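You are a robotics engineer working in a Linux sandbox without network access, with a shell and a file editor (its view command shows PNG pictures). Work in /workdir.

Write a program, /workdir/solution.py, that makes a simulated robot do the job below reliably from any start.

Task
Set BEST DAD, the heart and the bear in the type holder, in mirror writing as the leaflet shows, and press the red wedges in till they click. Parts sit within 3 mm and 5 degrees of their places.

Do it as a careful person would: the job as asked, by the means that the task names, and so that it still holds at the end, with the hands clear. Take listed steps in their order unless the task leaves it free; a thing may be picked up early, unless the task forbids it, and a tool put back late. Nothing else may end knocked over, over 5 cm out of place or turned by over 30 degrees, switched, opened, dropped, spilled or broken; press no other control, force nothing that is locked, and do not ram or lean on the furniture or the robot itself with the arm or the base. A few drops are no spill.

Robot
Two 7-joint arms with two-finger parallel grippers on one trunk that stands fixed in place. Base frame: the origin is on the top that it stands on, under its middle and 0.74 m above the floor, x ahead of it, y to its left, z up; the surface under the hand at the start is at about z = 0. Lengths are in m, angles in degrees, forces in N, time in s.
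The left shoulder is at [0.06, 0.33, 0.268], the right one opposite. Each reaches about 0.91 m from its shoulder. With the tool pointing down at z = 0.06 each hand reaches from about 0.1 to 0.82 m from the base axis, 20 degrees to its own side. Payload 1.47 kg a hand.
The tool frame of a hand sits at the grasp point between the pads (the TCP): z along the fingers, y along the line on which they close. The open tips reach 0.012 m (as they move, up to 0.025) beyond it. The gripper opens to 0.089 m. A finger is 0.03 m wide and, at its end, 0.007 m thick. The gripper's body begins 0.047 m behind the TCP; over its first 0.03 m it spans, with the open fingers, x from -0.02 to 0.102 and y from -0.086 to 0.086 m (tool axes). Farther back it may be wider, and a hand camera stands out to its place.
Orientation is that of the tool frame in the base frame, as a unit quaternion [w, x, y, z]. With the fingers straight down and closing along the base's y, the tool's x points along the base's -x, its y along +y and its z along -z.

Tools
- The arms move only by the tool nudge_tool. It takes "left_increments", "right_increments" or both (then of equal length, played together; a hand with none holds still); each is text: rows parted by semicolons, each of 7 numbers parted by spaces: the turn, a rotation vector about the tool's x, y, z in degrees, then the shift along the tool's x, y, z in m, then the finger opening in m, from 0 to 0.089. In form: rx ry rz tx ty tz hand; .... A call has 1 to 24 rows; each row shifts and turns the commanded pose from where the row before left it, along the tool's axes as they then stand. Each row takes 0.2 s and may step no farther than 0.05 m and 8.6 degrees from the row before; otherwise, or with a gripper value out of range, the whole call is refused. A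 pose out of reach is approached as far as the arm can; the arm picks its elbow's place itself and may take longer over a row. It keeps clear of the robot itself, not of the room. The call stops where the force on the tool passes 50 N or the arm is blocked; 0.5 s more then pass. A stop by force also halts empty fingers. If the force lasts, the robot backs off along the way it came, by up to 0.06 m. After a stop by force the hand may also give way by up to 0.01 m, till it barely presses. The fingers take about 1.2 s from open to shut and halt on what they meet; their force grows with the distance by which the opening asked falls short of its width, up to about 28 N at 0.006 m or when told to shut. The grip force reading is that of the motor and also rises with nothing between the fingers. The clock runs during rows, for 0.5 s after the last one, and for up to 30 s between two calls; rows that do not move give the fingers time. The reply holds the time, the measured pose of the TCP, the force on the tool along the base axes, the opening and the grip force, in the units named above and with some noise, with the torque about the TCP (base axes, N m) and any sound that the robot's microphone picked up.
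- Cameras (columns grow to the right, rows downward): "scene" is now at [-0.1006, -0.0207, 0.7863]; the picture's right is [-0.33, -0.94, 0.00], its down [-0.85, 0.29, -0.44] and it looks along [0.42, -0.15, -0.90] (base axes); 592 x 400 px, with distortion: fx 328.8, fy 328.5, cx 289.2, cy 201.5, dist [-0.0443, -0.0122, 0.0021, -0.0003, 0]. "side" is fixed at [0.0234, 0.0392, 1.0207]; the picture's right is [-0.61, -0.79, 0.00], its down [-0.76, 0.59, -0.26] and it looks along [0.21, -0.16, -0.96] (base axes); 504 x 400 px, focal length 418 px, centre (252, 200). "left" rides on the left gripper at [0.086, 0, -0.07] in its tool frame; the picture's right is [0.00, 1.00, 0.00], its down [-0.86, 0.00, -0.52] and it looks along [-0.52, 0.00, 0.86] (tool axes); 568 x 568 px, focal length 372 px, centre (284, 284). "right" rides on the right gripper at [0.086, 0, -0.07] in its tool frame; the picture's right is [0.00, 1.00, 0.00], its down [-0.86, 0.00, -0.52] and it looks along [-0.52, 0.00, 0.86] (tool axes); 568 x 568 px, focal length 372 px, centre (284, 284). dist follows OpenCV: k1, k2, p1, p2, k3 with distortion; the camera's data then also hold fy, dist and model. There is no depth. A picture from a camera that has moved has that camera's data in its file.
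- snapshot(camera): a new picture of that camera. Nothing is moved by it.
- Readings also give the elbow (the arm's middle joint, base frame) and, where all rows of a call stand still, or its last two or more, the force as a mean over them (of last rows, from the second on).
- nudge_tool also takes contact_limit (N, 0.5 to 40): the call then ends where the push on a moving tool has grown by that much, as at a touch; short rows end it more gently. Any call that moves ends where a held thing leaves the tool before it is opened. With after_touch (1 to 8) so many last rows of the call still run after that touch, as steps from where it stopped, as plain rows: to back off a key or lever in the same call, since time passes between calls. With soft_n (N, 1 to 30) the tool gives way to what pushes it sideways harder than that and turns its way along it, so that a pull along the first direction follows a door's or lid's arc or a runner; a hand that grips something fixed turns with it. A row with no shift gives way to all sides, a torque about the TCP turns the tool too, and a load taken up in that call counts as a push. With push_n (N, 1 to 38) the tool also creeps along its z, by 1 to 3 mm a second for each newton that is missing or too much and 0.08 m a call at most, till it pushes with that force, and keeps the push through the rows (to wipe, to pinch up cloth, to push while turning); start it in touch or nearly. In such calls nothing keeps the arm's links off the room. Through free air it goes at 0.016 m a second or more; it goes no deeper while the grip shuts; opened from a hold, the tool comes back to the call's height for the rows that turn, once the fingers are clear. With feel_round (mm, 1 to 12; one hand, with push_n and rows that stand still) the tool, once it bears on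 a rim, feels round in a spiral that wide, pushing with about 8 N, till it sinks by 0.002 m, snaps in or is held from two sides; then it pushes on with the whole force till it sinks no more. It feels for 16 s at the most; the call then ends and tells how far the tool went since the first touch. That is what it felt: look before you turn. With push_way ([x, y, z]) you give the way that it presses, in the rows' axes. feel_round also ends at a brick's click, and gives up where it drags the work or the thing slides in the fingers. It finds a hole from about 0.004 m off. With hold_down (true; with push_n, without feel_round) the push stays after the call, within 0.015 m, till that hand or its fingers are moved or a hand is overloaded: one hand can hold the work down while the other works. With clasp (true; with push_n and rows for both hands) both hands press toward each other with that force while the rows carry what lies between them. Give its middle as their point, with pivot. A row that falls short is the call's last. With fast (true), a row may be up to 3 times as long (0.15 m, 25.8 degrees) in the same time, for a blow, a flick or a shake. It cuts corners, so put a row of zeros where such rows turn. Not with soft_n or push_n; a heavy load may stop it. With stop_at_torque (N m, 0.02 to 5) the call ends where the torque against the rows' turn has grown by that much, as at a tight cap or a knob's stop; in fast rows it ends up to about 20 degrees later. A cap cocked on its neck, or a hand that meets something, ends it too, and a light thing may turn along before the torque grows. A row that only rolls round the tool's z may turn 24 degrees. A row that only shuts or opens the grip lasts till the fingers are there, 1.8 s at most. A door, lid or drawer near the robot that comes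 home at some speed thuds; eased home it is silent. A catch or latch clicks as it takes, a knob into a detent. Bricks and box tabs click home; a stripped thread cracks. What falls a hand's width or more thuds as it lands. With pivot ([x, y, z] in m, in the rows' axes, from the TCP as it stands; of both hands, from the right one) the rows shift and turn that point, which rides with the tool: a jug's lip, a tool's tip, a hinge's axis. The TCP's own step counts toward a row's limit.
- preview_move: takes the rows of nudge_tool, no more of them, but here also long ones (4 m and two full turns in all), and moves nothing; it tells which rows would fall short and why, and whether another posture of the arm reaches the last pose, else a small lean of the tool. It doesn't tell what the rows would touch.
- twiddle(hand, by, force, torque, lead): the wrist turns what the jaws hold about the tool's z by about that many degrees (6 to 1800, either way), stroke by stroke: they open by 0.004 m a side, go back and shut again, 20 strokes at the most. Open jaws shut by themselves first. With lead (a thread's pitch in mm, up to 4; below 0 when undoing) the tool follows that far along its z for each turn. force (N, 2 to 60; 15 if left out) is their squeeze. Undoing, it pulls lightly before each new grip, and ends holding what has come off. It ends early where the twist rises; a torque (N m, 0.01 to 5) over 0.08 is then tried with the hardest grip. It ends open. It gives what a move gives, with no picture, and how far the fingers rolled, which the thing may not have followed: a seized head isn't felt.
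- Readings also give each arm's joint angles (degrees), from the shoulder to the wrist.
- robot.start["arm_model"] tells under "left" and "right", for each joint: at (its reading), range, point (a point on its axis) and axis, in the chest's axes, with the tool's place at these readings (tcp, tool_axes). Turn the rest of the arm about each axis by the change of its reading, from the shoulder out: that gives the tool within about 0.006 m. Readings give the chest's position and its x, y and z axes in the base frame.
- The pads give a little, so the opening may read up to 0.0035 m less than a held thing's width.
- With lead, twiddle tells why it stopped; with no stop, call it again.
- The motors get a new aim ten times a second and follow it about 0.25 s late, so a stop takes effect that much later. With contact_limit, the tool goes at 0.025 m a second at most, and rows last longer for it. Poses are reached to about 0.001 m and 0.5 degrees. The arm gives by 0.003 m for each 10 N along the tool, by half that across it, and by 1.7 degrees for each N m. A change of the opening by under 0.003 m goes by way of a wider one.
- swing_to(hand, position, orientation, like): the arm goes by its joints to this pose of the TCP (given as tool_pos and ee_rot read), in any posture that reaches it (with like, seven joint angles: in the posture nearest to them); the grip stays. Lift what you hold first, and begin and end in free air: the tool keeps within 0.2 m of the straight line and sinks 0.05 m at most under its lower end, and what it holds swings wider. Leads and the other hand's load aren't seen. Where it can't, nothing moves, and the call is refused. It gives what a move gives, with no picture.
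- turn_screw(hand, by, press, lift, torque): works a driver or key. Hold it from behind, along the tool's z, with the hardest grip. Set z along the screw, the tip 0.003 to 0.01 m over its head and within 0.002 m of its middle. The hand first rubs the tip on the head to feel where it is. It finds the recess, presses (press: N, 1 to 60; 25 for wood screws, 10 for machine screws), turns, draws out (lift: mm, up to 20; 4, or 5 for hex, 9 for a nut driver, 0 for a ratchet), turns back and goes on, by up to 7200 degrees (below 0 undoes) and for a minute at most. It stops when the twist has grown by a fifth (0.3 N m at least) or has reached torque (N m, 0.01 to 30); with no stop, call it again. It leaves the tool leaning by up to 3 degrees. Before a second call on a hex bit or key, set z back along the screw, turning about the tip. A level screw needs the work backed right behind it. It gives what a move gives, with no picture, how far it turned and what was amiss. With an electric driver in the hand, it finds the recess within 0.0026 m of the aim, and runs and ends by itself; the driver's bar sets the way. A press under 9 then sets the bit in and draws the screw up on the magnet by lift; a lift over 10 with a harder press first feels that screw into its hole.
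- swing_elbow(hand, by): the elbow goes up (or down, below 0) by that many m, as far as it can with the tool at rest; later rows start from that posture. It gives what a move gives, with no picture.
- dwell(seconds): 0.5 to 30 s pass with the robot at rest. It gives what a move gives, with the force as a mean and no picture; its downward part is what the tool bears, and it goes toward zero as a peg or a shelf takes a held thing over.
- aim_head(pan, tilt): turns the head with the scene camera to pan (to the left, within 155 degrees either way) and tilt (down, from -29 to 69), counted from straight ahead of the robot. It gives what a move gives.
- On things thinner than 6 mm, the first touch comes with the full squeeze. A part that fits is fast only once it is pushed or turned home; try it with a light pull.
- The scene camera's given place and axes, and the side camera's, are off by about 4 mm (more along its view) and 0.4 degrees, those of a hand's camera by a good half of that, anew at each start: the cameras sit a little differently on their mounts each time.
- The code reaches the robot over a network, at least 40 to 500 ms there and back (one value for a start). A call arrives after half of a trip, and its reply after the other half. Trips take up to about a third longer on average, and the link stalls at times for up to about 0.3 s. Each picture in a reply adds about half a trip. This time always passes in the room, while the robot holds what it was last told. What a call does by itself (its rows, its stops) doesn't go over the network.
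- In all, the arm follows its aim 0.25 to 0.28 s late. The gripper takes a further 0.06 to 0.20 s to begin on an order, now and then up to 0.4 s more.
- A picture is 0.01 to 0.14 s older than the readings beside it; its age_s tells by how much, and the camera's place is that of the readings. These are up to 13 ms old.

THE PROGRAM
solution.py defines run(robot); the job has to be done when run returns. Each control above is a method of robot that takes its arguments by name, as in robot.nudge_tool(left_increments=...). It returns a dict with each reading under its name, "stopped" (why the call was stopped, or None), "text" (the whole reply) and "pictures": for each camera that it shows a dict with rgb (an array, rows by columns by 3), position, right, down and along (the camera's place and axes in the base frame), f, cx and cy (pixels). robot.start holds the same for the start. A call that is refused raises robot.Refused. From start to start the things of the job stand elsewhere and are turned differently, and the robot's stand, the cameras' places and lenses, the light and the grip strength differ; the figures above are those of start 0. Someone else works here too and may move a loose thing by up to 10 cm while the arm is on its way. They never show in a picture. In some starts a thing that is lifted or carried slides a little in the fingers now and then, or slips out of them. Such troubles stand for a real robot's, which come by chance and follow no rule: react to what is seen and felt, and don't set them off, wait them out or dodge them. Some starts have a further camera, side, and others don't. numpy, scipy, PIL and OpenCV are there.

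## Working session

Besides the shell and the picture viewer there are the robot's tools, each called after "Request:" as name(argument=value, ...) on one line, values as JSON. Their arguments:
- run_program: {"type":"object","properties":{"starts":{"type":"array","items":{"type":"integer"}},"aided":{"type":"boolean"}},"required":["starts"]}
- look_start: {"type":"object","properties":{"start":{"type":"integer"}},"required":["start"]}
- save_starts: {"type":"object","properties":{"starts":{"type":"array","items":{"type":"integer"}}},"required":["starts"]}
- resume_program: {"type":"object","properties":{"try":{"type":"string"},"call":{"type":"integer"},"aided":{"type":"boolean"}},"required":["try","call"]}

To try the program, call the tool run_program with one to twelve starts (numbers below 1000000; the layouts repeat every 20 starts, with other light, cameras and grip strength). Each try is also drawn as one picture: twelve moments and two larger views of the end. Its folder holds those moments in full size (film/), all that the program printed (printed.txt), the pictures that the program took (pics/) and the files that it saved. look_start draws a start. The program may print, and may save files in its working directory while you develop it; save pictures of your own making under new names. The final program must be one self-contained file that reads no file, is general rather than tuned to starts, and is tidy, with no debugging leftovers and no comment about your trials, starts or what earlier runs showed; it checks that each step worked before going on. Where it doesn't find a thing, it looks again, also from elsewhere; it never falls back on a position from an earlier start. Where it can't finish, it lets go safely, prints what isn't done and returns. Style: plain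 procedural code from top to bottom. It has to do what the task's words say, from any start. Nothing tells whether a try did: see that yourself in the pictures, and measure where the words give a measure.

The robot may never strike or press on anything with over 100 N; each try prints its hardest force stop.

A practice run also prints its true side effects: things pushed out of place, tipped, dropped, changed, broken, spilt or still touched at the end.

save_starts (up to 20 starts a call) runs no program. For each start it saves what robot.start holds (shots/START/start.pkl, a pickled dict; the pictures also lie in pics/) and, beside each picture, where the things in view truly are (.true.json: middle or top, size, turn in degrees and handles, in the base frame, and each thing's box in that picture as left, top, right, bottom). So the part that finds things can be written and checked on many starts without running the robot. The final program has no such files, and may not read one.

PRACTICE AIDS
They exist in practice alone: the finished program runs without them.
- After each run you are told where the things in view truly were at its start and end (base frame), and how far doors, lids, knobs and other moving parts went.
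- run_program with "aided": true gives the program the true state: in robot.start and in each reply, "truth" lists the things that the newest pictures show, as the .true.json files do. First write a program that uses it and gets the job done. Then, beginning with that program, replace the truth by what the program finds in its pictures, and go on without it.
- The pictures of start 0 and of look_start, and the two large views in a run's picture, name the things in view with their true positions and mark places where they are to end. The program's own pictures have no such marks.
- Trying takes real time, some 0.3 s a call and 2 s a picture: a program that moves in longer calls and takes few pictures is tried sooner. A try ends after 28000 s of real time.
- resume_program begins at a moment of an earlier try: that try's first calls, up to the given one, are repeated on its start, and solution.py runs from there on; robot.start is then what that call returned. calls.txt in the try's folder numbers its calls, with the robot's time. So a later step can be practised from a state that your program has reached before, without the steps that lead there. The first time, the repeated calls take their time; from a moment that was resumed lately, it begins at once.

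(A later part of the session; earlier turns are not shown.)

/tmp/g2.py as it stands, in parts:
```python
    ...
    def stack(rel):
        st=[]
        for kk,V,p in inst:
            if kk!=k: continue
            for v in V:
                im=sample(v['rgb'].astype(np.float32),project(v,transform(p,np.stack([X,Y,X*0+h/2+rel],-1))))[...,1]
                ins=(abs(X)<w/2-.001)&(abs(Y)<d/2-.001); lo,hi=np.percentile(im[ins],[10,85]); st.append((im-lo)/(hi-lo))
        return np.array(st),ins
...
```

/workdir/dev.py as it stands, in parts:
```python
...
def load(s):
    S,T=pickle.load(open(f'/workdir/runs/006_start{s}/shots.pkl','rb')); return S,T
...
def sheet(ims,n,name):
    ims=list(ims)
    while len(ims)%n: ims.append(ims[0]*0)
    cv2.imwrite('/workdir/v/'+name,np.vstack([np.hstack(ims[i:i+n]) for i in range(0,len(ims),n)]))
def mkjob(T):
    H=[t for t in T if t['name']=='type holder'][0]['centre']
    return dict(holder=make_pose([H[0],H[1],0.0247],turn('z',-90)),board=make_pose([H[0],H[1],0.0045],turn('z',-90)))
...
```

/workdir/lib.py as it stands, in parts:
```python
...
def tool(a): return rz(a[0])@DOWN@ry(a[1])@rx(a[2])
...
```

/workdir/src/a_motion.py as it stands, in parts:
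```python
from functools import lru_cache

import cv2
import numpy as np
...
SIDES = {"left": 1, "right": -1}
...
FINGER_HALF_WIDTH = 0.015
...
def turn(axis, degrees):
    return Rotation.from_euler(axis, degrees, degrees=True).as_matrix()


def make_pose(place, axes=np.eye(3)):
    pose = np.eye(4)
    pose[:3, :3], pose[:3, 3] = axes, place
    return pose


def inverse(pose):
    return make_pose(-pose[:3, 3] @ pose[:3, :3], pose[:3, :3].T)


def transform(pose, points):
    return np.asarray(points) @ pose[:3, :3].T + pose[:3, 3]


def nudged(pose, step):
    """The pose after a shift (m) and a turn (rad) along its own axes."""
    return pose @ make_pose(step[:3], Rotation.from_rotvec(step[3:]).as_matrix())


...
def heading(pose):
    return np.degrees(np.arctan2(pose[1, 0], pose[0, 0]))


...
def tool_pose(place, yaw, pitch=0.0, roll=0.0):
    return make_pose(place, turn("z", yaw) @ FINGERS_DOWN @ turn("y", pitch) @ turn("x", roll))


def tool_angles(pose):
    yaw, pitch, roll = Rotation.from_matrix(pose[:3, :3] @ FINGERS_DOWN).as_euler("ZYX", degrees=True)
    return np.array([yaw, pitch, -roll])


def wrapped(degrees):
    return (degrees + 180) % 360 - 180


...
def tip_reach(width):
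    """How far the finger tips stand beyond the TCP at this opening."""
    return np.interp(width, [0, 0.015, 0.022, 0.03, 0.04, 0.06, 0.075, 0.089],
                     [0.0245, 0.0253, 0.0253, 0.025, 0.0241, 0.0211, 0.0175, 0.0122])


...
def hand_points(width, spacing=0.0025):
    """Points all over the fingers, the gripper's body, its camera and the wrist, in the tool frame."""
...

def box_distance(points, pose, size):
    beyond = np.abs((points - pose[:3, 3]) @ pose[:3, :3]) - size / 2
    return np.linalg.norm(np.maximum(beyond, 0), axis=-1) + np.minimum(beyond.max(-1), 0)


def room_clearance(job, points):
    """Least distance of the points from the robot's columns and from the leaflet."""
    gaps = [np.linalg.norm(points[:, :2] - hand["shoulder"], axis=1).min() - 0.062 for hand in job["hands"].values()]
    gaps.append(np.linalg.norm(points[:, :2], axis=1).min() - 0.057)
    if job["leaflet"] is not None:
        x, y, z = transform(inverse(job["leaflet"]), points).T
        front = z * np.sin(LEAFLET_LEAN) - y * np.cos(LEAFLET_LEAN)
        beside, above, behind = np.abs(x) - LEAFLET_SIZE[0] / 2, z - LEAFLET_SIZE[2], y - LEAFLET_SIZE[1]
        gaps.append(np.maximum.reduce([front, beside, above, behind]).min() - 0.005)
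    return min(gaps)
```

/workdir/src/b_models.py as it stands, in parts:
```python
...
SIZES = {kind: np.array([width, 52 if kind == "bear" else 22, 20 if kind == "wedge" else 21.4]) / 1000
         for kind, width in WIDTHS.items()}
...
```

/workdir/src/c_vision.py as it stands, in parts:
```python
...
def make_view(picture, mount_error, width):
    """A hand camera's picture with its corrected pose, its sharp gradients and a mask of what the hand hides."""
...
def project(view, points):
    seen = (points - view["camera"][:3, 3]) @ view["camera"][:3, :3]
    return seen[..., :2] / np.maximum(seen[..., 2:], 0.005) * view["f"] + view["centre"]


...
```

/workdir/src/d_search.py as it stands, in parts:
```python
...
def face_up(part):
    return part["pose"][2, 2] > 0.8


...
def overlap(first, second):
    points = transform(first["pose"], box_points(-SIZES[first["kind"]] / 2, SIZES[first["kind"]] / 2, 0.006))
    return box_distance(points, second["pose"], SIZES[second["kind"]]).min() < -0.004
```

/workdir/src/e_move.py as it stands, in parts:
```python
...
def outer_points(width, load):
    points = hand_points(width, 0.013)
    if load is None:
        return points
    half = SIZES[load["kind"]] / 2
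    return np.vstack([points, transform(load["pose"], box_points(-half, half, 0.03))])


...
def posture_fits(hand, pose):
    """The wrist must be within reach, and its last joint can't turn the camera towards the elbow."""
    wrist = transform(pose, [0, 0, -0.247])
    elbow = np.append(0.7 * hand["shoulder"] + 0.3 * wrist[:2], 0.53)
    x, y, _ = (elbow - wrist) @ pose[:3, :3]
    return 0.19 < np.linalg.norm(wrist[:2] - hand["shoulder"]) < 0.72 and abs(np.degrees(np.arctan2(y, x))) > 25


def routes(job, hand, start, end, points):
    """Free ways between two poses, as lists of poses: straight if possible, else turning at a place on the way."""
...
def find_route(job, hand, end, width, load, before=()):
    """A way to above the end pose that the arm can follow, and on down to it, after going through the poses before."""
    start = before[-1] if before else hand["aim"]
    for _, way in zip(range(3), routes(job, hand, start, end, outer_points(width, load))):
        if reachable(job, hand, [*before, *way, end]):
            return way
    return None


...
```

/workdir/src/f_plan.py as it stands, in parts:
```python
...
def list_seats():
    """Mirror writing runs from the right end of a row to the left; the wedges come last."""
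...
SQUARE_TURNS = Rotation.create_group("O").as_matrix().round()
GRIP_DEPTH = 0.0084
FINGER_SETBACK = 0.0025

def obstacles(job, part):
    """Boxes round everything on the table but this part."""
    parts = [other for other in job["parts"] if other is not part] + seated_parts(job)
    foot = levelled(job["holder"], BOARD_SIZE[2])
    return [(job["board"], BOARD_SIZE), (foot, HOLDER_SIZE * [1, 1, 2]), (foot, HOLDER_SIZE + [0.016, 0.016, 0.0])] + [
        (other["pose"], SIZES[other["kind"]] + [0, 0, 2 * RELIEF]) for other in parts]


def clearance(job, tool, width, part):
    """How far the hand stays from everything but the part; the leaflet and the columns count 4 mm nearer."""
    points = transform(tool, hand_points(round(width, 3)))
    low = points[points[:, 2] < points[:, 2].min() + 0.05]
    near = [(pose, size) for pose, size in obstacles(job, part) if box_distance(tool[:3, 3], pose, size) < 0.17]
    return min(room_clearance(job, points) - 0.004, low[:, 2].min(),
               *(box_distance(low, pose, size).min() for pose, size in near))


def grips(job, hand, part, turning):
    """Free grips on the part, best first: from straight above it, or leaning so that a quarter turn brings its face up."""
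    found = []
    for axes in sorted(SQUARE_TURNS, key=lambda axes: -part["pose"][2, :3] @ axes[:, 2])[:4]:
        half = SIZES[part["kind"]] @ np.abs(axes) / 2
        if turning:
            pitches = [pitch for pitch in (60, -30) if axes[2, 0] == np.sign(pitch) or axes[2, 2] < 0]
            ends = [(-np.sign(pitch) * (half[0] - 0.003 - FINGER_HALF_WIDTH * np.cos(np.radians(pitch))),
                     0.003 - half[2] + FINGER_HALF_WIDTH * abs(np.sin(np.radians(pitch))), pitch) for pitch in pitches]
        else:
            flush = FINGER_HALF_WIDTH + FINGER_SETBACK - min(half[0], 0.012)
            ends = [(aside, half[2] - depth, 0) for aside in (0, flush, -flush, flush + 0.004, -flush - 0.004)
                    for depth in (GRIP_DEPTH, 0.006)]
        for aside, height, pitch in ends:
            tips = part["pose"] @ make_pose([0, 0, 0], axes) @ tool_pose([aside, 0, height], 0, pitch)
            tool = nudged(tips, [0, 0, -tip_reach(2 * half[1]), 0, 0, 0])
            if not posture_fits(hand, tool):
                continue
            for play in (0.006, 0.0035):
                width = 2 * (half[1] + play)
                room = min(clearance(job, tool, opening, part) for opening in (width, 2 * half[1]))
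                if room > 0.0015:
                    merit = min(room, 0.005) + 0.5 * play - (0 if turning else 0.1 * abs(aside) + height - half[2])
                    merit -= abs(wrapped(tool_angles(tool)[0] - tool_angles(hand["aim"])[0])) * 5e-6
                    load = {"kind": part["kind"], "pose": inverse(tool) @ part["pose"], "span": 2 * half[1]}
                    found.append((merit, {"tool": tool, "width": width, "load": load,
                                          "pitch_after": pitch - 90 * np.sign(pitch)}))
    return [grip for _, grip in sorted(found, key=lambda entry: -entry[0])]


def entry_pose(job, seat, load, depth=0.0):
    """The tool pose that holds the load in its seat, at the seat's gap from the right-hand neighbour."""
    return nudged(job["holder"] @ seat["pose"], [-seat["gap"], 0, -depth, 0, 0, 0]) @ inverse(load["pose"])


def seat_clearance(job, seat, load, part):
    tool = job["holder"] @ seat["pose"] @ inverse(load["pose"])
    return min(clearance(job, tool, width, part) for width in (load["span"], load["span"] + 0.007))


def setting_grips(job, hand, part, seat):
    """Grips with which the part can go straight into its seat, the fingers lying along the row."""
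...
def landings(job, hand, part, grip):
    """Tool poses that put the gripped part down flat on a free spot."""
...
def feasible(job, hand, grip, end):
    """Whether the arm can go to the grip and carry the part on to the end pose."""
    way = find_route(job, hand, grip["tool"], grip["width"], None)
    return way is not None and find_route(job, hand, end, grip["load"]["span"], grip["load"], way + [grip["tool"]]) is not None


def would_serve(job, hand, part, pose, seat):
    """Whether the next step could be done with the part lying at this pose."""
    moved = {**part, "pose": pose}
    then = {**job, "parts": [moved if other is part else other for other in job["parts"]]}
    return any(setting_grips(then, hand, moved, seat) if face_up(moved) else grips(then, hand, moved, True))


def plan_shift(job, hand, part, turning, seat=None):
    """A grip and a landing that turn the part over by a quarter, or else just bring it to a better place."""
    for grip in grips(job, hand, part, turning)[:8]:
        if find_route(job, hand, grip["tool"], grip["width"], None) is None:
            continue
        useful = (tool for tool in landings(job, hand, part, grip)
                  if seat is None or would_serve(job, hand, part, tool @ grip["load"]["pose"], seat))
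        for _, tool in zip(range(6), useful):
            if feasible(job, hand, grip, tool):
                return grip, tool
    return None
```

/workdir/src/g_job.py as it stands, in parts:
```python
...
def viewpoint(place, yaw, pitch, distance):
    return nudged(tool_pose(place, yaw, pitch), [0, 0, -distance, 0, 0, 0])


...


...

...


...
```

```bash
def forget(job, part):
    job["parts"] = [other for other in job["parts"] if other is not part]


def inspect(job, hand, part, yaw):
    """Read the part from close by, from more sides till the reading is clear; tells whether the hand got there."""
    views, yaws, reading = [], [], part
    while len(views) < 4:
        face = reading["pose"][:3, 2]

        def awkward(option):
            towards = -np.array([np.cos(np.radians(option[0])), np.sin(np.radians(option[0])), 0])
            novelty = min([90] + [abs(wrapped(option[0] - seen)) for seen in yaws])
            return 0.2 * abs(wrapped(option[0] - yaw)) - novelty - 60 * towards @ face + option[3]

        styles = [(0 if face_up(reading) else -15, 0.065, 0), (15, 0.08, 50), (15, 0.14, 120)]
        for option in sorted([(yaw + step, *style) for step in range(0, 360, 30) for style in styles], key=awkward):
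            pose = viewpoint(reading["pose"][:3, 3], *option[:3])
            if posture_fits(hand, pose) and clearance(job, pose, WIDE_OPEN, None) > 0.004 and travel(job, hand, pose, WIDE_OPEN):
                break
        else:
            break
        yaw = option[0]
        yaws.append(yaw)
        others = [other for other in job["parts"] if other is not part and other["share"] > 0.5] + seated_parts(job)
        views.append(without(look(job, hand), others))
        place = reading["pose"][:3, 3]
        reading = read_part(job, views, place, 0.009, 0.001, 24)
        if reading is None or reading["share"] < 0.5:
            wider = read_part(job, views, place, 0.024, 0.002, 24)
            reading = max(filter(None, [reading, wider]), key=lambda entry: entry["score"], default=None)
        if reading is None or reading["share"] < 0.4:
            forget(job, part)
            return True
        part.update(reading, inspected=True)
        if reading["lead"] > 12 and (face_up(reading) or len(views) > 1):
            break
    return bool(views)


# ---------------------------------------------------------------- handling a part

def holding(job, hand):
    return abs(job["reply"][hand["side"] + "_width"] - hand["load"]["span"] + 0.001) < 0.0045


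def let_go(job, hand, width):
    set_opening(job, hand, width)
    hand["load"] = None
    lift(job, hand)


def pick(job, hand, part, grip):
    if not travel(job, hand, grip["tool"], grip["width"]):
        return False
    set_opening(job, hand, grip["width"])
    if not move(job, hand, [grip["tool"]], pace=0.005, rest=1, contact_limit=4):
        lift(job, hand)
        return False
    hand["load"] = grip["load"]
    set_opening(job, hand, 0.0)
    if holding(job, hand) and lift(job, hand) and holding(job, hand):
        forget(job, part)
        return True
    let_go(job, hand, grip["width"])
    return False


def put_down(job, hand, tool):
    """Carry the load to above the tool pose, lower it till it touches and let go; gives the part as it then lies."""
    load = hand["load"]
    if not (travel(job, hand, tool, 0.0) and holding(job, hand)):
        return None
    if move(job, hand, [shifted(tool, [0, 0, 0.006])], pace=0.005, contact_limit=4):
        move(job, hand, [shifted(tool, [0, 0, -0.005])], pace=0.0015, contact_limit=3)
    part = {"kind": load["kind"], "pose": hand["aim"] @ load["pose"], "share": 0.0, "score": 0.0, "lead": 0.0, "inspected": False}
    let_go(job, hand, load["span"] + 0.01)
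    job["parts"].append(part)
    return part


def empty_hand(job, hand):
    """Put whatever the hand still holds down on a free spot; tells whether it is known where the load went."""
    load = hand["load"]
    lift(job, hand)
    part = {"kind": load["kind"], "pose": hand["aim"] @ load["pose"]}
    grip = {"tool": hand["aim"], "load": load, "width": load["span"] + 0.01, "pitch_after": tool_angles(hand["aim"])[1]}
    for tool in landings(job, hand, part, grip):
        if not holding(job, hand):
            break
        if put_down(job, hand, tool):
            return True
    if holding(job, hand):
        move(job, hand, [shifted(hand["aim"], [0, 0, -TRAVEL_HEIGHT - 0.005])], pace=0.002, contact_limit=3)
    let_go(job, hand, load["span"] + 0.01)
    return False


def measure_hold(job, hand):
    """From one picture, find both how the part sits in the fingers and where the holder is."""
    view, load = look(job, hand), hand["load"]
    model, tool = FINE_MODELS[load["kind"]], hand["aim"]
    expected = tool @ load["pose"]
    slid = np.array([make_pose(expected[:3, 3] + [0, 0, drop], Rotation.from_rotvec(tool[:3, 1] * swing).as_matrix() @ expected[:3, :3])
                     for drop in np.arange(-0.008, 0.0041, 0.002) for swing in np.radians(np.arange(-30, 31, 5))])
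    (scores, poses), = slide_models([view], [(COARSE_MODELS[load["kind"]], slid)], expected[:3, 3], 0.008, 0.001)
    fits = [fit_pose([view], model, pose, [0.002, 0.001, 0.002, 0.01, 0.06, 0.01], tool[:3, :3])[0]
            for pose in [expected, *poses[np.argsort(-scores)[:5]]]]
    scores = [match_score([view], model, pose) for pose in fits]
    best = int(np.argmax([score * (1.0 if index else 1.05) for index, (score, _) in enumerate(scores)]))
    view = without(view, seated_parts(job) + [{"kind": load["kind"], "pose": fits[best]}])
    holder, _ = fit_pose([view], HOLDER_MODEL, job["holder"], [0.002, 0.002, 0.0005, 0.001, 0.001, 0.015], reaches=LONG_REACHES[3:])
    if scores[best][1] < 0.42 or match_score([view], HOLDER_MODEL, holder)[1] < 0.5:
        return False
    job["holder"], hand["load"] = holder, {**load, "pose": inverse(tool) @ fits[best]}
    return True


def height_in_seat(job, hand, seat):
    return (measured_pose(job, hand) @ hand["load"]["pose"])[2, 3] - (job["holder"] @ seat["pose"])[2, 3]


def lower_into_seat(job, hand, seat):
    """Bring the load down to the floor of its slot; where it meets the rim, measure again, and at last feel for the slot."""
    for attempt in range(4):
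        if not (travel(job, hand, entry_pose(job, seat, hand["load"]), 0.0) and holding(job, hand) and measure_hold(job, hand)):
            return False
        if seat_clearance(job, seat, hand["load"], None) < -0.0005:
            return False
        entry = entry_pose(job, seat, hand["load"])
        settle_at(job, hand, raised(entry, outer_points(0.0, hand["load"])), 0.0006)
        if move(job, hand, [entry_pose(job, seat, hand["load"], -SLOT_DEPTH - 0.002)], pace=0.004, contact_limit=4):
            settle_at(job, hand, hand["aim"], 0.0003)
            move(job, hand, [entry_pose(job, seat, hand["load"], 0.003)], pace=0.0015, contact_limit=4)
        if attempt >= 2 and 0.003 < height_in_seat(job, hand, seat) < SLOT_DEPTH + 0.003 and holding(job, hand):
            move(job, hand, [], rest=3, push_n=8, feel_round=2)
        if not holding(job, hand):
            return False
        if height_in_seat(job, hand, seat) < 0.003:
            return True
        lift(job, hand)
    return False


def press_wedge(job, hand, seat):
    """Press on the wedge with the shut finger tips, beside its taller neighbour, till it clicks."""
    clicks = job["clicks"]
    top = transform(job["holder"] @ seat["pose"], [SIZES["wedge"][0] / 2 - FINGER_HALF_WIDTH - 0.004, 0, SIZES["wedge"][2] / 2])
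    for yaw in (90, -90):
        tool = nudged(tool_pose(top, heading(job["holder"]) + 90 + yaw), [0, 0, -tip_reach(0.0), 0, 0, 0])
        if job["clicks"] == clicks and travel(job, hand, tool, 0.0):
            set_opening(job, hand, 0.0)
            move(job, hand, [shifted(tool, [0, 0, -0.003])], pace=0.002, contact_limit=4)
            move(job, hand, [], rest=10, push_n=25)
            lift(job, hand)
    return job["clicks"] > clicks


def sits_in_seat(job, views, seat):
    """Whether the views show the right part, the right way round, down in its seat."""
    kind, model = seat["kind"], face_only(FINE_MODELS[seat["kind"]])
    goal = nudged(job["holder"] @ seat["pose"], [-0.0005, 0, 0, 0, 0, 0])
    pose, _ = fit_pose(views, model, goal, [0.001, 0.001, 0.001, 0.02, 0.02, 0.02], reaches=LONG_REACHES[4:])
    distance, angle = difference(pose, goal)
    return distance < 0.0025 and angle < 4 and match_score(views, model, pose)[1] > (0.35 if kind == "wedge" else 0.45)


def check_seats(job, hand, seats):
    """Look at the seats, from a second side where there is doubt; gives those whose part isn't in place."""
    yaw = tool_angles(hand["aim"])[0]
    for side in (yaw, 180, yaw + 180):
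        middle = np.mean([(job["holder"] @ seat["pose"])[:3, 3] for seat in seats], 0)
        if travel(job, hand, viewpoint(middle, side, 15, 0.08 if len(seats) == 1 else 0.12), WIDE_OPEN):
            view = look(job, hand)
            holder, _ = fit_pose([without(view, seated_parts(job))], HOLDER_MODEL, job["holder"],
                                 [0.002, 0.002, 0.0005, 0.001, 0.001, 0.015], reaches=LONG_REACHES[3:])
            seats = [seat for seat in seats if not sits_in_seat({"holder": holder}, [view], seat)]
        if not seats:
            break
    return seats


def set_in(job, hand, seat):
    """Set the held part into its seat and push it up against its neighbour; tells whether all went as foreseen."""
    clicks = job["clicks"]
    if not lower_into_seat(job, hand, seat):
        return empty_hand(job, hand)
    if seat["kind"] != "wedge":
        move(job, hand, [shifted(hand["aim"], [0, 0, 0.001])], pace=0.002)
        move(job, hand, [shifted(hand["aim"], job["holder"][:3, 0] * (seat["gap"] + 0.002))], pace=0.001, contact_limit=3)
    let_go(job, hand, hand["load"]["span"] + 0.007)
    seat["filled"] = True
    if seat["kind"] == "wedge":
        seat["clicked"] = job["clicks"] > clicks or press_wedge(job, hand, seat)
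    seat["filled"] = not check_seats(job, hand, [seat])
    return seat["filled"]


# ---------------------------------------------------------------- the job

def likeliest_part(job, kind):
    """The loose part most likely to be of this kind: one that is read as such, else one that can't be read yet."""
    def doubt(part):
        return (part["kind"] != kind) * (3 if not face_up(part) else 4 + part["lead"] / 100) + (not face_up(part)) - part["share"]

    options = [part for part in job["parts"] if (part["kind"] == "wedge") == (kind == "wedge")
               and (part["kind"] == kind or not face_up(part) or not part["inspected"] and part["lead"] < 25)]
    return min(options, key=doubt, default=None)


def hands_for(job, part):
    """The hands in the order of how well the part lies for them; the one at work is kept if it will do."""
    def cost(hand):
        return abs(np.linalg.norm(part["pose"][:2, 3] - hand["shoulder"]) - 0.42) + 0.06 * hand["parked"]

    return sorted(job["hands"].values(), key=cost)


def shift_part(job, hand, part, plan):
    grip, tool = plan
    return pick(job, hand, part, grip) and (put_down(job, hand, tool) is not None or empty_hand(job, hand))


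def advance(job, hand, part, seat):
    """Take the part one step on: into its seat, onto its foot or to a better place.

    Gives True if that went as foreseen, False if something has to be looked for, and None if this hand can't do it.
    """
    take_turn(job, hand)
    guess = next(setting_grips(job, hand, part, seat), None) if face_up(part) and part["kind"] == seat["kind"] else None
    if not inspect(job, hand, part, tool_angles(guess["tool"] if guess else hand["aim"])[0]):
        return None
    if not any(other is part for other in job["parts"]):
        return False
    if face_up(part) and part["kind"] != seat["kind"]:
        return True
    if face_up(part):
        for _, grip in zip(range(8), setting_grips(job, hand, part, seat)):
            if feasible(job, hand, grip, entry_pose(job, seat, grip["load"])):
                return pick(job, hand, part, grip) and set_in(job, hand, seat)
    central = abs(transform(inverse(job["board"]), part["pose"][:3, 3])[0]) < 0.3
    plan = not face_up(part) and central and plan_shift(job, hand, part, True) or plan_shift(job, hand, part, False, seat)
    return shift_part(job, hand, part, plan) if plan else None


def make_room(job, part):
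    """Take away the nearest neighbour that can be gripped."""
    distance = {id(other): difference(other["pose"], part["pose"])[0] for other in job["parts"]}
    for other in sorted(job["parts"], key=lambda other: distance[id(other)]):
        if other is not part and distance[id(other)] < 0.08:
            hand = hands_for(job, other)[0]
            take_turn(job, hand)
            if inspect(job, hand, other, tool_angles(hand["aim"])[0]) and any(known is other for known in job["parts"]):
                plan = plan_shift(job, hand, other, False)
                if plan:
                    return shift_part(job, hand, other, plan)
    return False


def fill_seat(job, seat):
    surveys = job["surveys"]
    for _ in range(20):
        part, went_well = likeliest_part(job, seat["kind"]), False
        if part is not None:
            steps = (advance(job, hand, part, seat) for hand in hands_for(job, part))
            went_well = next((result for result in steps if result is not None), None)
            went_well = make_room(job, part) if went_well is None else went_well
        if seat["filled"] or not went_well and job["surveys"] - surveys == 5:
            return
        if not went_well:
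            look_again(job)


def fill_and_check(job, seats):
    for _ in range(2):
        for seat in seats:
            if not seat["filled"]:
                fill_seat(job, seat)
            if not seat["filled"]:
                raise RuntimeError(f"the {seat['kind']} couldn't be set")
        hand = min(job["hands"].values(), key=lambda hand: hand["parked"])
        missing = check_seats(job, hand, [seat for seat in job["seats"] if seat["filled"]])
        if not missing:
            return
        for seat in missing:
            seat["filled"] = False
        look_again(job)
    raise RuntimeError("a part doesn't stay in its place")


def run(robot):
    job = {"robot": robot, "reply": robot.start, "clicks": 0, "surveys": 0, "leaflet": None, "parts": [],
           "seats": list_seats(), "hands": {}}
    for side, sign in SIDES.items():
        hand = {"side": side, "shoulder": np.array([0.06, 0.33 * sign]), "mount": np.zeros(6), "width": WIDE_OPEN,
                "load": None, "parked": False}
        job["hands"][side] = {**hand, "aim": measured_pose(job, hand)}
    try:
        for hand in job["hands"].values():
            unwind(job, hand)
        get_bearings(job)
        fill_and_check(job, [seat for seat in job["seats"] if seat["kind"] != "wedge"])
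        fill_and_check(job, job["seats"])
    except (RuntimeError, robot.Refused) as trouble:
        print("Stopped:", trouble)
    try:
        for hand in job["hands"].values():
            if hand["load"]:
                empty_hand(job, hand)
            park(job, hand)
    except (RuntimeError, robot.Refused) as trouble:
        print("The hands aren't parked:", trouble)
    undone = [seat["kind"] + (" not clicked" if seat["filled"] else " not set") for seat in job["seats"]
              if not seat["filled"] or seat["kind"] == "wedge" and not seat["clicked"]]
    print("Not done: " + ", ".join(undone) if undone else "All parts are set and the three wedges have clicked.")
EOF
cat > devlog.py <<'EOF'


# ================= development logging (not part of the final program)
import pickle as _pk, time as _tm, traceback as _tb
_J = {}
_LOG = open("log.txt", "w")
def _log(*a):
    j = _J.get("job")
    print("%6.1f" % (j["reply"]["time"] if j else 0), *a, file=_LOG, flush=True)
def _rest(p):
    z = p[2, :3]; k = np.abs(z).argmax()
    return ("+" if z[k] > 0 else "-") + "xyz"[k] + "%d" % np.degrees(np.arccos(min(1, abs(z[k]))))
def _part(p):
    if not isinstance(p, dict): return str(p)
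    return "%s %s (%.4f %.4f %.4f) yaw %.1f sc %.0f sh %.2f lead %.0f" % (p["kind"], _rest(p["pose"]), *p["pose"][:3, 3], heading(p["pose"]), p.get("score", 0), p.get("share", 0), p.get("lead", 0))
def _tool(p):
    return "(%.4f %.4f %.4f | %.0f %.0f %.0f)" % (*p[:3, 3], *tool_angles(p))
def _wrap(name, after=None, before=None):
    f = globals()[name]
    def g(*a, **k):
        if before: before(*a, **k)
        t = _tm.process_time(); r = f(*a, **k); _J["cpu_" + name] = _J.get("cpu_" + name, 0) + _tm.process_time() - t
        if after: after(r, *a, **k)
        return r
    globals()[name] = g
def _cmd(r, job, name, **k):
    _J["job"] = job; _J["n"] = _J.get("n", 0) + 1
    if name == "snapshot":
        _J["pic"] = _J.get("pic", 0) + 1
        _pk.dump(({x: y for x, y in job.items() if x not in ("robot", "reply")}, k["camera"], r["pictures"][k["camera"]], {x: y for x, y in r.items() if x != "pictures"}), open("s%03d.pkl" % _J["pic"], "wb"))
    side = k.get("hand") or k.get("camera") or ("left" if "left_increments" in k else "right")
    if r.get("heard") or r["stopped"] and "contact_limit" not in k or "out of reach" in r["text"] or "push_n" in k:
        _log("   !", name, side, "heard", r.get("heard"), "| stopped", (r["stopped"] or "")[:150], "| w", r[side + "_width"], "F", r[side + "_force"], r["text"][:260].replace("\n", " / ") if "out of reach" in r["text"] or "push_n" in k else "")
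    if r[side + "_elbow"][2] < 0.42 or abs(r[side + "_joint angles"][6]) > 168: _log("   posture", side, r[side + "_joint angles"], r[side + "_elbow"])
def _mv(r, job, hand, poses, **k):
    if "contact_limit" in k:
        s = hand["side"]; e = (measured_pose(job, hand)[:3, 3] - poses[-1][:3, 3]) * 1000
        _log("     guard", "free" if r else "STOP", "off", np.round(e, 1), "F", job["reply"][s + "_force"], "w", job["reply"][s + "_width"], "" if r or "push" in job["reply"]["stopped"] or "touch" in job["reply"]["stopped"] else job["reply"]["stopped"][:90])
def _hold(r, job, hand):
    d = inverse(_J["load0"]) @ hand["load"]["pose"]; h = inverse(_J["h0"]) @ job["holder"]
    _log("   hold", r, "pic", _J["pic"], "part moved", np.round(d[:3, 3] * 1000, 1), np.round(Rotation.from_matrix(d[:3, :3]).as_rotvec(degrees=True), 1), "holder", np.round(h[:3, 3] * 1000, 1), "%.2f" % heading(h), "shares", np.round([max(_J["ms"][-7:-1]), _J["ms"][-1]], 2))
def _reach(r, job, hand, poses):
    _J["prev"] = _J.get("prev", 0) + 1
    if not r: _log("     unreachable", hand["side"], _tool(poses[-1]), job["robot"].preview_move(**increments(hand, [hand["aim"]] + poses))["text"][:170].split("(", 1)[-1], "of", len(poses))
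_J["ms"] = []
_wrap("command", _cmd); _wrap("move", _mv); _wrap("reachable", _reach)
_wrap("match_score", lambda r, *a: _J.update(ms=_J["ms"][-20:] + [r[1]]))
_wrap("measure_hold", _hold, lambda job, hand: _J.update(load0=hand["load"]["pose"], h0=job["holder"]))
_wrap("read_part", lambda r, job, views, place, reach, *a: _log("   read pic", _J["pic"], len(views), _part(r)) if a[1] > 12 else None)
_wrap("find_parts", lambda r, job, v: [_log("  found", _part(p)) for p in job["parts"]])
_wrap("find_furnishings", lambda r, job, v: _log("furnishings", r, len(v), "share %.2f" % _J["ms"][-1], *["%s %s %.1f" % (k, np.round(job[k][:2, 3], 4), heading(job[k])) for k in ("board", "holder", "leaflet")]))
_wrap("calibrate", lambda r, job, hand: _log("calibrated", hand["side"], len(r), np.round(hand["mount"] * 1000, 1), "share %.2f" % _J["ms"][-1], np.round(job["holder"][:2, 3], 4)))
_wrap("fill_seat", lambda r, job, seat: _log("seat", seat["kind"], "filled", seat["filled"], "clicked", seat["clicked"]))
_wrap("advance", lambda r, *a: _log(" advance ->", r) if r is not True else None, lambda job, hand, part, seat: _log(" advance", seat["kind"], hand["side"], _part(part)))
_wrap("pick", lambda r, job, hand, part, grip: _log("  pick", r, _tool(grip["tool"]), "open %.3f" % grip["width"], "w", job["reply"][hand["side"] + "_width"], "in hand", np.round(grip["load"]["pose"][:3, 3] * 1000, 1)))
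_wrap("put_down", lambda r, job, hand, tool: _log("  put_down", _tool(tool), _part(r)))
_wrap("lower_into_seat", lambda r, job, hand, seat: _log("  lowered", r, "height %.1f" % (1000 * height_in_seat(job, hand, seat))))
_wrap("sits_in_seat", lambda r, job, v, seat: _log("     sits", seat["kind"], r, "pic", _J["pic"], "%.2f" % _J["ms"][-1]) if not r or _J["ms"][-1] < 0.5 else None)
_wrap("travel", lambda r, job, hand, end, w: None if r else _log("     no travel", hand["side"], _tool(hand["aim"]), _tool(end)))
for _n in ("look_again", "empty_hand", "make_room", "press_wedge", "unwind"):
    _wrap(_n, None, lambda *a, _n=_n: _log("#", _n))
for _n in ("plan_shift", "grips", "find_route"): _wrap(_n)
_run = run
def run(robot):
    try: _run(robot)
    except Exception: _log(_tb.format_exc()); print(_tb.format_exc()[-600:])
    _log("end calls", _J.get("n"), "previews", _J.get("prev"), "pics", _J.get("pic"), "cpu %.0f" % _tm.process_time(), {k[4:]: round(v) for k, v in _J.items() if k[:4] == "cpu_" and v > 3})
EOF
cat > build.sh <<'EOF'
#!/bin/bash
# build.sh [final]: concatenates src/*.py into solution.py (with logging unless 'final')
cd /workdir; cat src/[a-g]_*.py > solution.py; [ "$1" = final ] || cat devlog.py >> solution.py; python -m py_compile solution.py && wc -l solution.py
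EOF
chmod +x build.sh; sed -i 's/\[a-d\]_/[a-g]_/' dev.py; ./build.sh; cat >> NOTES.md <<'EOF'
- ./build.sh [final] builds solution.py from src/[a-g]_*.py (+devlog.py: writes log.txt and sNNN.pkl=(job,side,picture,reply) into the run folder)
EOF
python - <<'EOF'
import pickle
S=pickle.load(open('/workdir/runs/005_start14/shots.pkl','rb'))
print([ (t,r.get('heard'),r['stopped']) for t,p,r in S][-8:]); print(S[-1][2].keys())
EOF
```

```text
1402 solution.py
[({'name': 'locking wedge', 'centre': [0.186, 0.271, 0.01], 'size': [0.018, 0.022, 0.02], 'yaw': -180.0, 'tilt': 0, 'foot_top_z': [0.0, 0.021]}, None, None), ('grip', None, None), ('over', None, None), ('wedge in', 'snap', "stopped in row 9 (right hand): the force on the tool changed by as much as was asked; the commanded pose now lies on the row's line, as far along as the tool got"), ('in', None, None), ('after', None, None), ('end', None, None), ('end', None, None)]
dict_keys(['stopped', 'text', 'time', 'left_tool_pos', 'left_ee_rot', 'left_force', 'left_torque', 'left_width', 'left_grip_force', 'left_joint angles', 'left_elbow', 'right_tool_pos', 'right_ee_rot', 'right_force', 'right_torque', 'right_width', 'right_grip_force', 'right_joint angles', 'right_elbow', "right joints allow a turn about the tool's z of", 'chest position', 'chest axes', 'head pan, tilt', 'truth', 'pictures'])
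```

```bash
cd /workdir; python - <<'EOF'
import json,glob
d=json.load(open(glob.glob('/workdir/shots/3/pics/*side*.true.json')[0] if glob.glob('/workdir/shots/3/pics/*side*.true.json') else glob.glob('/workdir/shots/3/pics/*scene*.true.json')[0])); print(str(d)[:400])
EOF
cat > /tmp/t4.py <<'EOF'
exec(open('/workdir/dev.py').read())
class R:
    def preview_move(s,**k): return {'text':'every row is in reach'}
def truth(s):
    best=[]
    for f in glob.glob(f'/workdir/shots/{s}/pics/*.true.json'):
        d=json.load(open(f)); d=d['things'] if isinstance(d,dict) else d
        d=[t for t in d if 'size' in t]
        for t in d:
            if not any(t['name']==b['name'] and t['centre']==b['centre'] for b in best): best.append(t)
    return best
def kindof(t):
    if 'wedge' in t['name']: return 'wedge'
    if 'heart' in t['name']: return 'heart'
    return [k for k in SIZES if abs(SIZES[k][0]-t['size'][0])<.0004][0]
for s in range(20):
    T=truth(s); job=mkjob(T); lf=[t for t in T if t['name']=='type leaflet'][0]
    job.update(robot=R(),leaflet=make_pose([*lf['centre'][:2],0],turn('z',lf['yaw']))@make_pose([0,-0.0965,0]),seats=list_seats(),parts=[])
    job['hands']={k:dict(side=k,shoulder=np.array([.06,.33*g]),width=.089,load=None,parked=False,aim=tool_pose([.3,.1*g,.1],90*g)) for k,g in SIDES.items()}
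    for t in T:
        if t['name'][:4] in('type','sett'): continue
        k=kindof(t); rest=np.eye(3)
        if t['tilt']>80: rest=turn('x',90) if abs(t['foot_top_z'][1]-t['foot_top_z'][0]-.022)<.0006 else turn('y',90)
        job['parts'].append(dict(kind=k,pose=make_pose(t['centre'],turn('z',t['yaw'])@rest),share=.7,lead=30,inspected=False))
    out=[];t0=time.time()
    for seat in job['seats']:
        cand=[p for p in job['parts'] if p['kind']==seat['kind']]
        if not cand: out.append(seat['kind']+':none'); seat['filled']=True; continue
        part=cand[0]; txt=''
        for step in range(5):
            done=None
            for hi,hand in enumerate(hands_for(job,part)):
                if face_up(part):
                    for _,g in zip(range(8),setting_grips(job,hand,part,seat)):
                        if feasible(job,hand,g,entry_pose(job,seat,g['load'])): done='set'; break
                if not done:
                    central = abs(transform(inverse(job["board"]), part["pose"][:3, 3])[0]) < 0.3
                    plan=not face_up(part) and central and plan_shift(job,hand,part,True); done='turn'
                    if not plan: plan=plan_shift(job,hand,part,False,seat); done='shift'
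                    if plan: part['pose']=plan[1]@plan[0]['load']['pose']
                    else: done=None
                if done: break
            txt+=('' if done=='set' and not hi else '/'+str(done)+('2' if hi else ''))
            if done in('set',None): break
        if txt: out.append(seat['kind']+txt+('@%s'%np.round(part['pose'][:2,3],2) if 'None' in txt or '2' in txt else ''))
        forget(job,part); seat['filled']=True
    print(s,out,'%.1fs'%(time.time()-t0))
EOF
python /tmp/t4.py
```

```text
{'time_s': 0.0, 'things': [{'name': 'wood type letter', 'centre': [0.393, 0.036, 0.02], 'size': [0.018, 0.022, 0.023], 'yaw': 150.0, 'tilt': 0, 'foot_top_z': [0.009, 0.032], 'box': [181, 125, 193, 136]}, {'name': 'wood type letter', 'centre': [0.447, 0.168, 0.008], 'size': [0.016, 0.022, 0.023], 'yaw': 166.0, 'tilt': 90, 'foot_top_z': [0.0, 0.016], 'box': [114, 137, 127, 151]}, {'name': 'wood type
Still running in the background as job /tmp/bash_jobs.1000/fcd5cfc1f0ed (pid 2166).
```

```bash
cd /workdir; cat /tmp/bash_jobs.1000/fcd5cfc1f0ed/stdout | tail -22; kill -- -$(cat /tmp/bash_jobs.1000/fcd5cfc1f0ed/pid); sed -i 's/for s in range(20):/for s in map(int,sys.argv[1:]):/' /tmp/t4.py; timeout 250 python -u -m cProfile -s cumtime /tmp/t4.py 0 | head -30
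```

```text
{'time_s': 0.0, 'things': [{'name': 'wood type letter', 'centre': [0.393, 0.036, 0.02], 'size': [0.018, 0.022, 0.023], 'yaw': 150.0, 'tilt': 0, 'foot_top_z': [0.009, 0.032], 'box': [181, 125, 193, 136]}, {'name': 'wood type letter', 'centre': [0.447, 0.168, 0.008], 'size': [0.016, 0.022, 0.023], 'yaw': 166.0, 'tilt': 90, 'foot_top_z': [0.0, 0.016], 'box': [114, 137, 127, 151]}, {'name': 'wood type
```

```bash
cd /workdir; cat > /tmp/t4b.py <<'EOF'
import faulthandler; faulthandler.dump_traceback_later(25,exit=True)
exec(open('/tmp/t4.py').read())
EOF
python -u /tmp/t4b.py 0 2>&1 | tail -20; grep -n "def routes\|def between\|def grips\|def plan_shift\|def landings\|def would_serve\|def feasible" <(cat src/[a-g]_*.py)
```

```text
Timeout (0:00:25)!
Thread 0x00007f8ade4a4780 (most recent call first):
  File "<string>", line 116 in box_distance
  File "<string>", line 849 in <genexpr>
  File "<string>", line 848 in clearance
  File "<string>", line 889 in <genexpr>
  File "<string>", line 889 in seat_clearance
  File "<string>", line 898 in setting_grips
  File "<string>", line 944 in would_serve
  File "<string>", line 953 in <genexpr>
  File "<string>", line 954 in plan_shift
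  File "<string>", line 39 in <module>
  File "/tmp/t4b.py", line 2 in <module>
638:def between(start, end, pace):
709:def routes(job, hand, start, end, points):
852:def grips(job, hand, part, turning):
923:def landings(job, hand, part, grip):
934:def feasible(job, hand, grip, end):
940:def would_serve(job, hand, part, pose, seat):
947:def plan_shift(job, hand, part, turning, seat=None):
```

```bash
cd /workdir; python - <<'EOF'
import sys; sys.argv=['x']
src=open('/tmp/t4.py').read()
exec(src[:src.index("    out=[];t0")].replace("for s in map(int,sys.argv[1:]):","for s in [0]:"))
seat=job['seats'][0]; part=[p for p in job['parts'] if p['kind']=='B'][0]; hand=hands_for(job,part)[0]
t=time.time(); G=grips(job,hand,part,False); print(len(G),time.time()-t,len(hand_points(0.034)),len(hand_points(0.034,0.013)))
for g in G[:6]: print(tool_angles(g['tool']),g['load']['pose'][:3,3]*1000,g['load']['pose'][1,1],posture_fits(hand,entry_pose(job,seat,g['load'])),seat_clearance(job,seat,g['load'],part))
print([(s['kind'],np.round(s['pose'][:3,3]*1000,1),s['gap']) for s in job['seats']])
EOF
```

```text
20 0.14890027046203613 2388 676
[102.   0.  -0.] [ 8.5 -0.  27.6] -1.0 True 0.001999999999999995
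[-168.    0.   -0.] [-6.5  0.  27.6] 9.828709755190252e-18 True 0.001999999999999995
[102.   0.  -0.] [12.5  0.  27.6] -1.0 True 0.001999999999999995
[-168.    0.   -0.] [-10.5   0.   27.6] 9.828709755190252e-18 True 0.001999999999999995
[-168.    0.   -0.] [ 0.   0.  27.6] 9.828709755190252e-18 True 0.001999999999999995
[102.   0.  -0.] [ 8.5 -0.  27.6] -1.0 True 0.001999999999999995
[('B', array([75.9, 21. , -0.3]), 0.003), ('E', array([58.8, 21. , -0.3]), 0.003), ('S', array([43.2, 21. , -0.3]), 0.003), ('T', array([27.1, 21. , -0.3]), 0.003), ('D', array([ 75.4, -21. ,  -0.3]), 0.003), ('A', array([ 55.3, -21. ,  -0.3]), 0.003), ('D', array([ 35.2, -21. ,  -0.3]), 0.003), ('heart', array([ 15.6, -21. ,  -0.3]), 0.003), ('bear', array([-45. ,   0. ,  -0.3]), np.float64(0.0005000000000000004)), ('wedge', array([ 9.5, 21. , -1. ]), np.float64(0.0007500000000000054)), ('wedge', array([ -3.5, -21. ,  -1. ]), np.float64(0.0007500000000000085)), ('wedge', array([-74.1,   0. ,  -1. ]), np.float64(0.0006999999999999992))]
```

```bash
cd /workdir; python - <<'EOF'
s=open('/workdir/src/a_motion.py').read()
a=s.index('def box_distance'); b=s.index('def room_clearance')
s=s[:a]+'''def box_distance(points, pose, size):
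    """Least distance of the points from a box; below 0 where one lies inside."""
    beyond = np.abs(pose[:3, :3].T @ (np.atleast_2d(points) - pose[:3, 3]).T) - size[:, None] / 2
    return min(beyond.max(0).min(), 0.0) or np.sqrt((np.maximum(beyond, 0) ** 2).sum(0).min())


'''+s[b:]
s=s.replace('''    gaps = [np.linalg.norm(points[:, :2] - hand["shoulder"], axis=1).min() - 0.062 for hand in job["hands"].values()]
    gaps.append(np.linalg.norm(points[:, :2], axis=1).min() - 0.057)
''','''    columns = [(0.0, 0.0)] + [hand["shoulder"] for hand in job["hands"].values()]
    gaps = [np.sqrt(((points[:, 0] - x) ** 2 + (points[:, 1] - y) ** 2).min()) - 0.062 for x, y in columns]
''')
open('/workdir/src/a_motion.py','w').write(s)
s=open('/workdir/src/f_plan.py').read()
s=s.replace('''    low = points[points[:, 2] < points[:, 2].min() + 0.05]
    near = [(pose, size) for pose, size in obstacles(job, part) if box_distance(tool[:3, 3], pose, size) < 0.17]
    return min(room_clearance(job, points) - 0.004, low[:, 2].min(),
               *(box_distance(low, pose, size).min() for pose, size in near))
''','''    low = points[points[:, 2] < max(points[:, 2].min() + 0.001, 0.046)]
    middle = low.mean(0)
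    extent = np.linalg.norm(low - middle, axis=1).max() + 0.01
    gaps = [box_distance(low, pose, size) for pose, size in obstacles(job, part)
            if np.linalg.norm(pose[:3, 3] - middle) < extent + np.linalg.norm(size) / 2]
    return min(room_clearance(job, points) - 0.004, low[:, 2].min(), *gaps)
''')
s=s.replace('for depth in (GRIP_DEPTH, 0.006)]','for depth in (min(GRIP_DEPTH, 2 * half[2] - 0.013 * face_up(part)), 0.0055)]')
open('/workdir/src/f_plan.py','w').write(s)
s=open('/workdir/src/d_search.py').read()
s=s.replace('SIZES[second["kind"]]).min() <','SIZES[second["kind"]]) <')
open('/workdir/src/d_search.py','w').write(s)
s=open('/tmp/t4.py').read()
s=s.replace("        forget(job,part);","        if len(sys.argv)==2: print(seat['kind'],txt,time.time()-t0)\n        forget(job,part);")
open('/tmp/t4.py','w').write(s)
EOF
python -u /tmp/t4b.py 0 2>&1 | tail -20
```

```text
T  0.5960078239440918
D  0.6790924072265625
A  0.789942741394043
D  0.9079203605651855
heart  0.9940924644470215
bear  1.0987811088562012
wedge  1.2120170593261719
Timeout (0:00:25)!
Thread 0x00007f315731e780 (most recent call first):
  File "<string>", line 826 in seated_parts
  File "<string>", line 839 in obstacles
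  File "<string>", line 850 in clearance
  File "<string>", line 892 in <genexpr>
  File "<string>", line 892 in seat_clearance
  File "<string>", line 901 in setting_grips
  File "<string>", line 947 in would_serve
  File "<string>", line 956 in <genexpr>
  File "<string>", line 957 in plan_shift
  File "<string>", line 39 in <module>
  File "/tmp/t4b.py", line 2 in <module>
```

```bash
cd /workdir; python - <<'EOF'
s=open('/workdir/src/f_plan.py').read()
a=s.index('def grips('); b=s.index('def entry_pose')
s=s[:a]+'''def finger_ends(half, upright, turns):
    """Where the finger tips may end on a box with these half sizes, as (aside, height, pitch, pitch after, merit).

    Without turns they come from above, also set off to one side or leaning; with turns they cut across one edge so far
    that they stay clear of the table both before and after a quarter turn.
    """
    def tip_line(pitch):
        return FINGER_HALF_WIDTH * np.cos(np.radians(pitch)), FINGER_HALF_WIDTH * abs(np.sin(np.radians(pitch)))

    if turns is not None:
        return [(np.sign(pitch) * (0.003 + tip_line(pitch)[0] - half[0]), 0.003 + tip_line(pitch)[1] - half[2],
                 pitch, pitch - 90 * np.sign(pitch), 0.0) for pitch in turns]
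    deep = 0.013 - half[2] if upright else half[2] - 0.009
    flush = FINGER_HALF_WIDTH + FINGER_SETBACK - min(half[0], 0.012)
    return [(aside, height, 0, 0, deep - height - 0.1 * abs(aside)) for height in (deep, half[2] - 0.0055)
            for aside in (0, flush, -flush, flush + 0.004, -flush - 0.004)] + [
        (-np.sign(pitch) * tip_line(pitch)[0], deep + tip_line(pitch)[1], pitch, pitch, merit)
        for pitch, merit in ((28, -0.006), (-28, -0.008))]


def grips(job, hand, part, turning):
    """Free grips on the part, best first; if turning, such that a quarter turn brings its face up."""
    found = []
    for axes in sorted(SQUARE_TURNS, key=lambda axes: -part["pose"][2, :3] @ axes[:, 2])[:4]:
        half = SIZES[part["kind"]] @ np.abs(axes) / 2
        turns = [pitch for pitch in (60, -30) if axes[2, 0] == np.sign(pitch) or axes[2, 2] < 0] if turning else None
        for aside, height, pitch, pitch_after, merit in finger_ends(half, face_up(part), turns):
            tips = part["pose"] @ make_pose([0, 0, 0], axes) @ tool_pose([aside, 0, height], 0, pitch)
            tool = nudged(tips, [0, 0, -tip_reach(2 * half[1]), 0, 0, 0])
            load = {"kind": part["kind"], "pose": inverse(tool) @ part["pose"], "span": 2 * half[1]}
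            merit -= abs(wrapped(tool_angles(tool)[0] - tool_angles(hand["aim"])[0])) * 5e-6
            if not posture_fits(hand, tool) or clearance(job, tool, load["span"], part) < 0.0015:
                continue
            for play in (0.006, 0.0035):
                width = load["span"] + 2 * play
                room = clearance(job, tool, width, part)
                if room > 0.0015:
                    found.append({"tool": tool, "width": width, "load": load, "pitch_after": pitch_after,
                                  "merit": merit + min(room, 0.005) + 0.5 * play})
                if room > 0.004:
                    break
    return sorted(found, key=lambda grip: -grip["merit"])


'''+s[b:]
s=s.replace('GRIP_DEPTH = 0.0084\n','')
s=s.replace('''    for grip in grips(job, hand, part, turning)[:8]:
        if find_route(job, hand, grip["tool"], grip["width"], None) is None:
            continue
        useful = (tool for tool in landings(job, hand, part, grip)
                  if seat is None or would_serve(job, hand, part, tool @ grip["load"]["pose"], seat))
        for _, tool in zip(range(6), useful):
''','''    within_reach = (grip for grip in grips(job, hand, part, turning)[:10] if find_route(job, hand, grip["tool"], grip["width"], None) is not None)
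    for grip in islice(within_reach, 3):
        useful = (tool for tool in islice(landings(job, hand, part, grip), 30)
                  if seat is None or would_serve(job, hand, part, tool @ grip["load"]["pose"], seat))
        for tool in islice(useful, 6):
''')
open('/workdir/src/f_plan.py','w').write(s)
s=open('/workdir/src/a_motion.py').read()
s=s.replace('from functools import lru_cache\n','from functools import lru_cache\nfrom itertools import islice\n')
open('/workdir/src/a_motion.py','w').write(s)
s=open('/workdir/src/e_move.py').read()
s=s.replace('for _, way in zip(range(3), routes(job, hand, start, end, outer_points(width, load))):','for way in islice(routes(job, hand, start, end, outer_points(width, load)), 3):')
open('/workdir/src/e_move.py','w').write(s)
s=open('/workdir/src/g_job.py').read()
s=s.replace('for _, grip in zip(range(8), setting_grips(job, hand, part, seat)):','for grip in islice(setting_grips(job, hand, part, seat), 8):')
s=s.replace('''    top = transform(job["holder"] @ seat["pose"], [SIZES["wedge"][0] / 2 - FINGER_HALF_WIDTH - 0.004, 0, SIZES["wedge"][2] / 2])
    for yaw in (90, -90):
        tool = nudged(tool_pose(top, heading(job["holder"]) + 90 + yaw), [0, 0, -tip_reach(0.0), 0, 0, 0])
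''','''    top = transform(job["holder"] @ seat["pose"], [-0.002, 0, SIZES["wedge"][2] / 2])
    for yaw in (90, -90):
        tool = viewpoint(top, heading(job["holder"]) + yaw, 0, tip_reach(0.0))
''').replace("with the shut finger tips, beside its taller neighbour, till","with the shut finger tips, turned across the row, till")
open('/workdir/src/g_job.py','w').write(s)
EOF
timeout 500 python -u /tmp/t4.py $(seq 0 19)
```

```text
0 ['E/turn'] 1.0s
1 ['T/shift'] 1.1s
2 ['T/shift/turn', 'heart/shift/turn'] 1.6s
3 ['E/shift2/turn@[ 0.36 -0.08]', 'T/turn', 'bear/shift'] 3.3s
4 ['D/shift'] 0.8s
5 ['B/shift/turn', 'wedge/shift/turn'] 1.3s
6 ['T/shift/turn', 'wedge/turn'] 0.9s
7 ['E/shift'] 0.6s
8 ['B/None2@[0.4  0.24]', 'S/None2@[0.4  0.16]'] 4.3s
9 ['E/None2@[0.09 0.03]', 'S/shift', 'bear/shift'] 1.3s
10 ['wedge/turn'] 0.7s
11 ['T/shift/turn'] 0.7s
12 ['B/None2@[ 0.06 -0.06]'] 0.6s
13 ['T/shift/turn'] 0.8s
14 [] 0.5s
15 ['T/shift/turn', 'wedge/shift/turn'] 1.1s
16 ['B/shift', 'S/shift2/turn@[0.22 0.18]', 'T/turn', 'A/shift/turn', 'wedge/None2@[ 0.4  -0.13]'] 6.0s
17 ['D/shift', 'wedge/shift/turn'] 0.9s
18 ['B/shift/turn'] 0.8s
19 ['D/None2@[0.46 0.06]'] 1.8s
```

```bash
cd /workdir; cat > /tmp/s.py <<'EOF'
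exec(open('/workdir/dev.py').read())
cal=pickle.load(open('/workdir/cal.pkl','rb'))
c=[]
for s in (5,16,17,15,8,2):
    S,T=load(s)
    for tag,side,p,w in S:
        v=make_view(p,cal[s,side],w)
        for base in ([0,0],[.06,.33],[.06,-.33]):
            px=project(v,np.array([[*base,0.0],[*base,0.05]]))
            if (px>40).all() and (px<520).all(): c.append((np.linalg.norm(v['camera'][:3,3]-[*base,0]),base,v))
c.sort(key=lambda x:x[0]); ims=[]
for want in ([0,0],)*1+([.06,.33],):
  for d,base,v in [x for x in c if (x[1]==[0,0])==(want==[0,0])][:3]:
    im=v['rgb'][...,::-1].copy(); a=np.linspace(0,6.3,60)
    for r,z in ((.057,0),(.03,.05),(.03,.1)) if base==[0,0] else ((.062,0),(.045,.05),(.045,.1)):
        for p in project(v,np.stack([base[0]+r*np.cos(a),base[1]+r*np.sin(a),0*a+z],1)): cv2.circle(im,tuple(np.int32(p)),1,(0,255,0),-1)
    ims.append(im); print(d,v['camera'][:3,3])
sheet(ims,3,'a.png')
EOF
python /tmp/s.py
```

```text
0.39228292242519447 [ 0.31 -0.04  0.24]
0.4006863879747056 [ 0.32 -0.07  0.23]
0.4418341804759278 [0.32 0.1  0.27]
0.46309624381290354 [ 0.29 -0.23  0.39]
0.4640834138535497 [ 0.29 -0.23  0.39]
```

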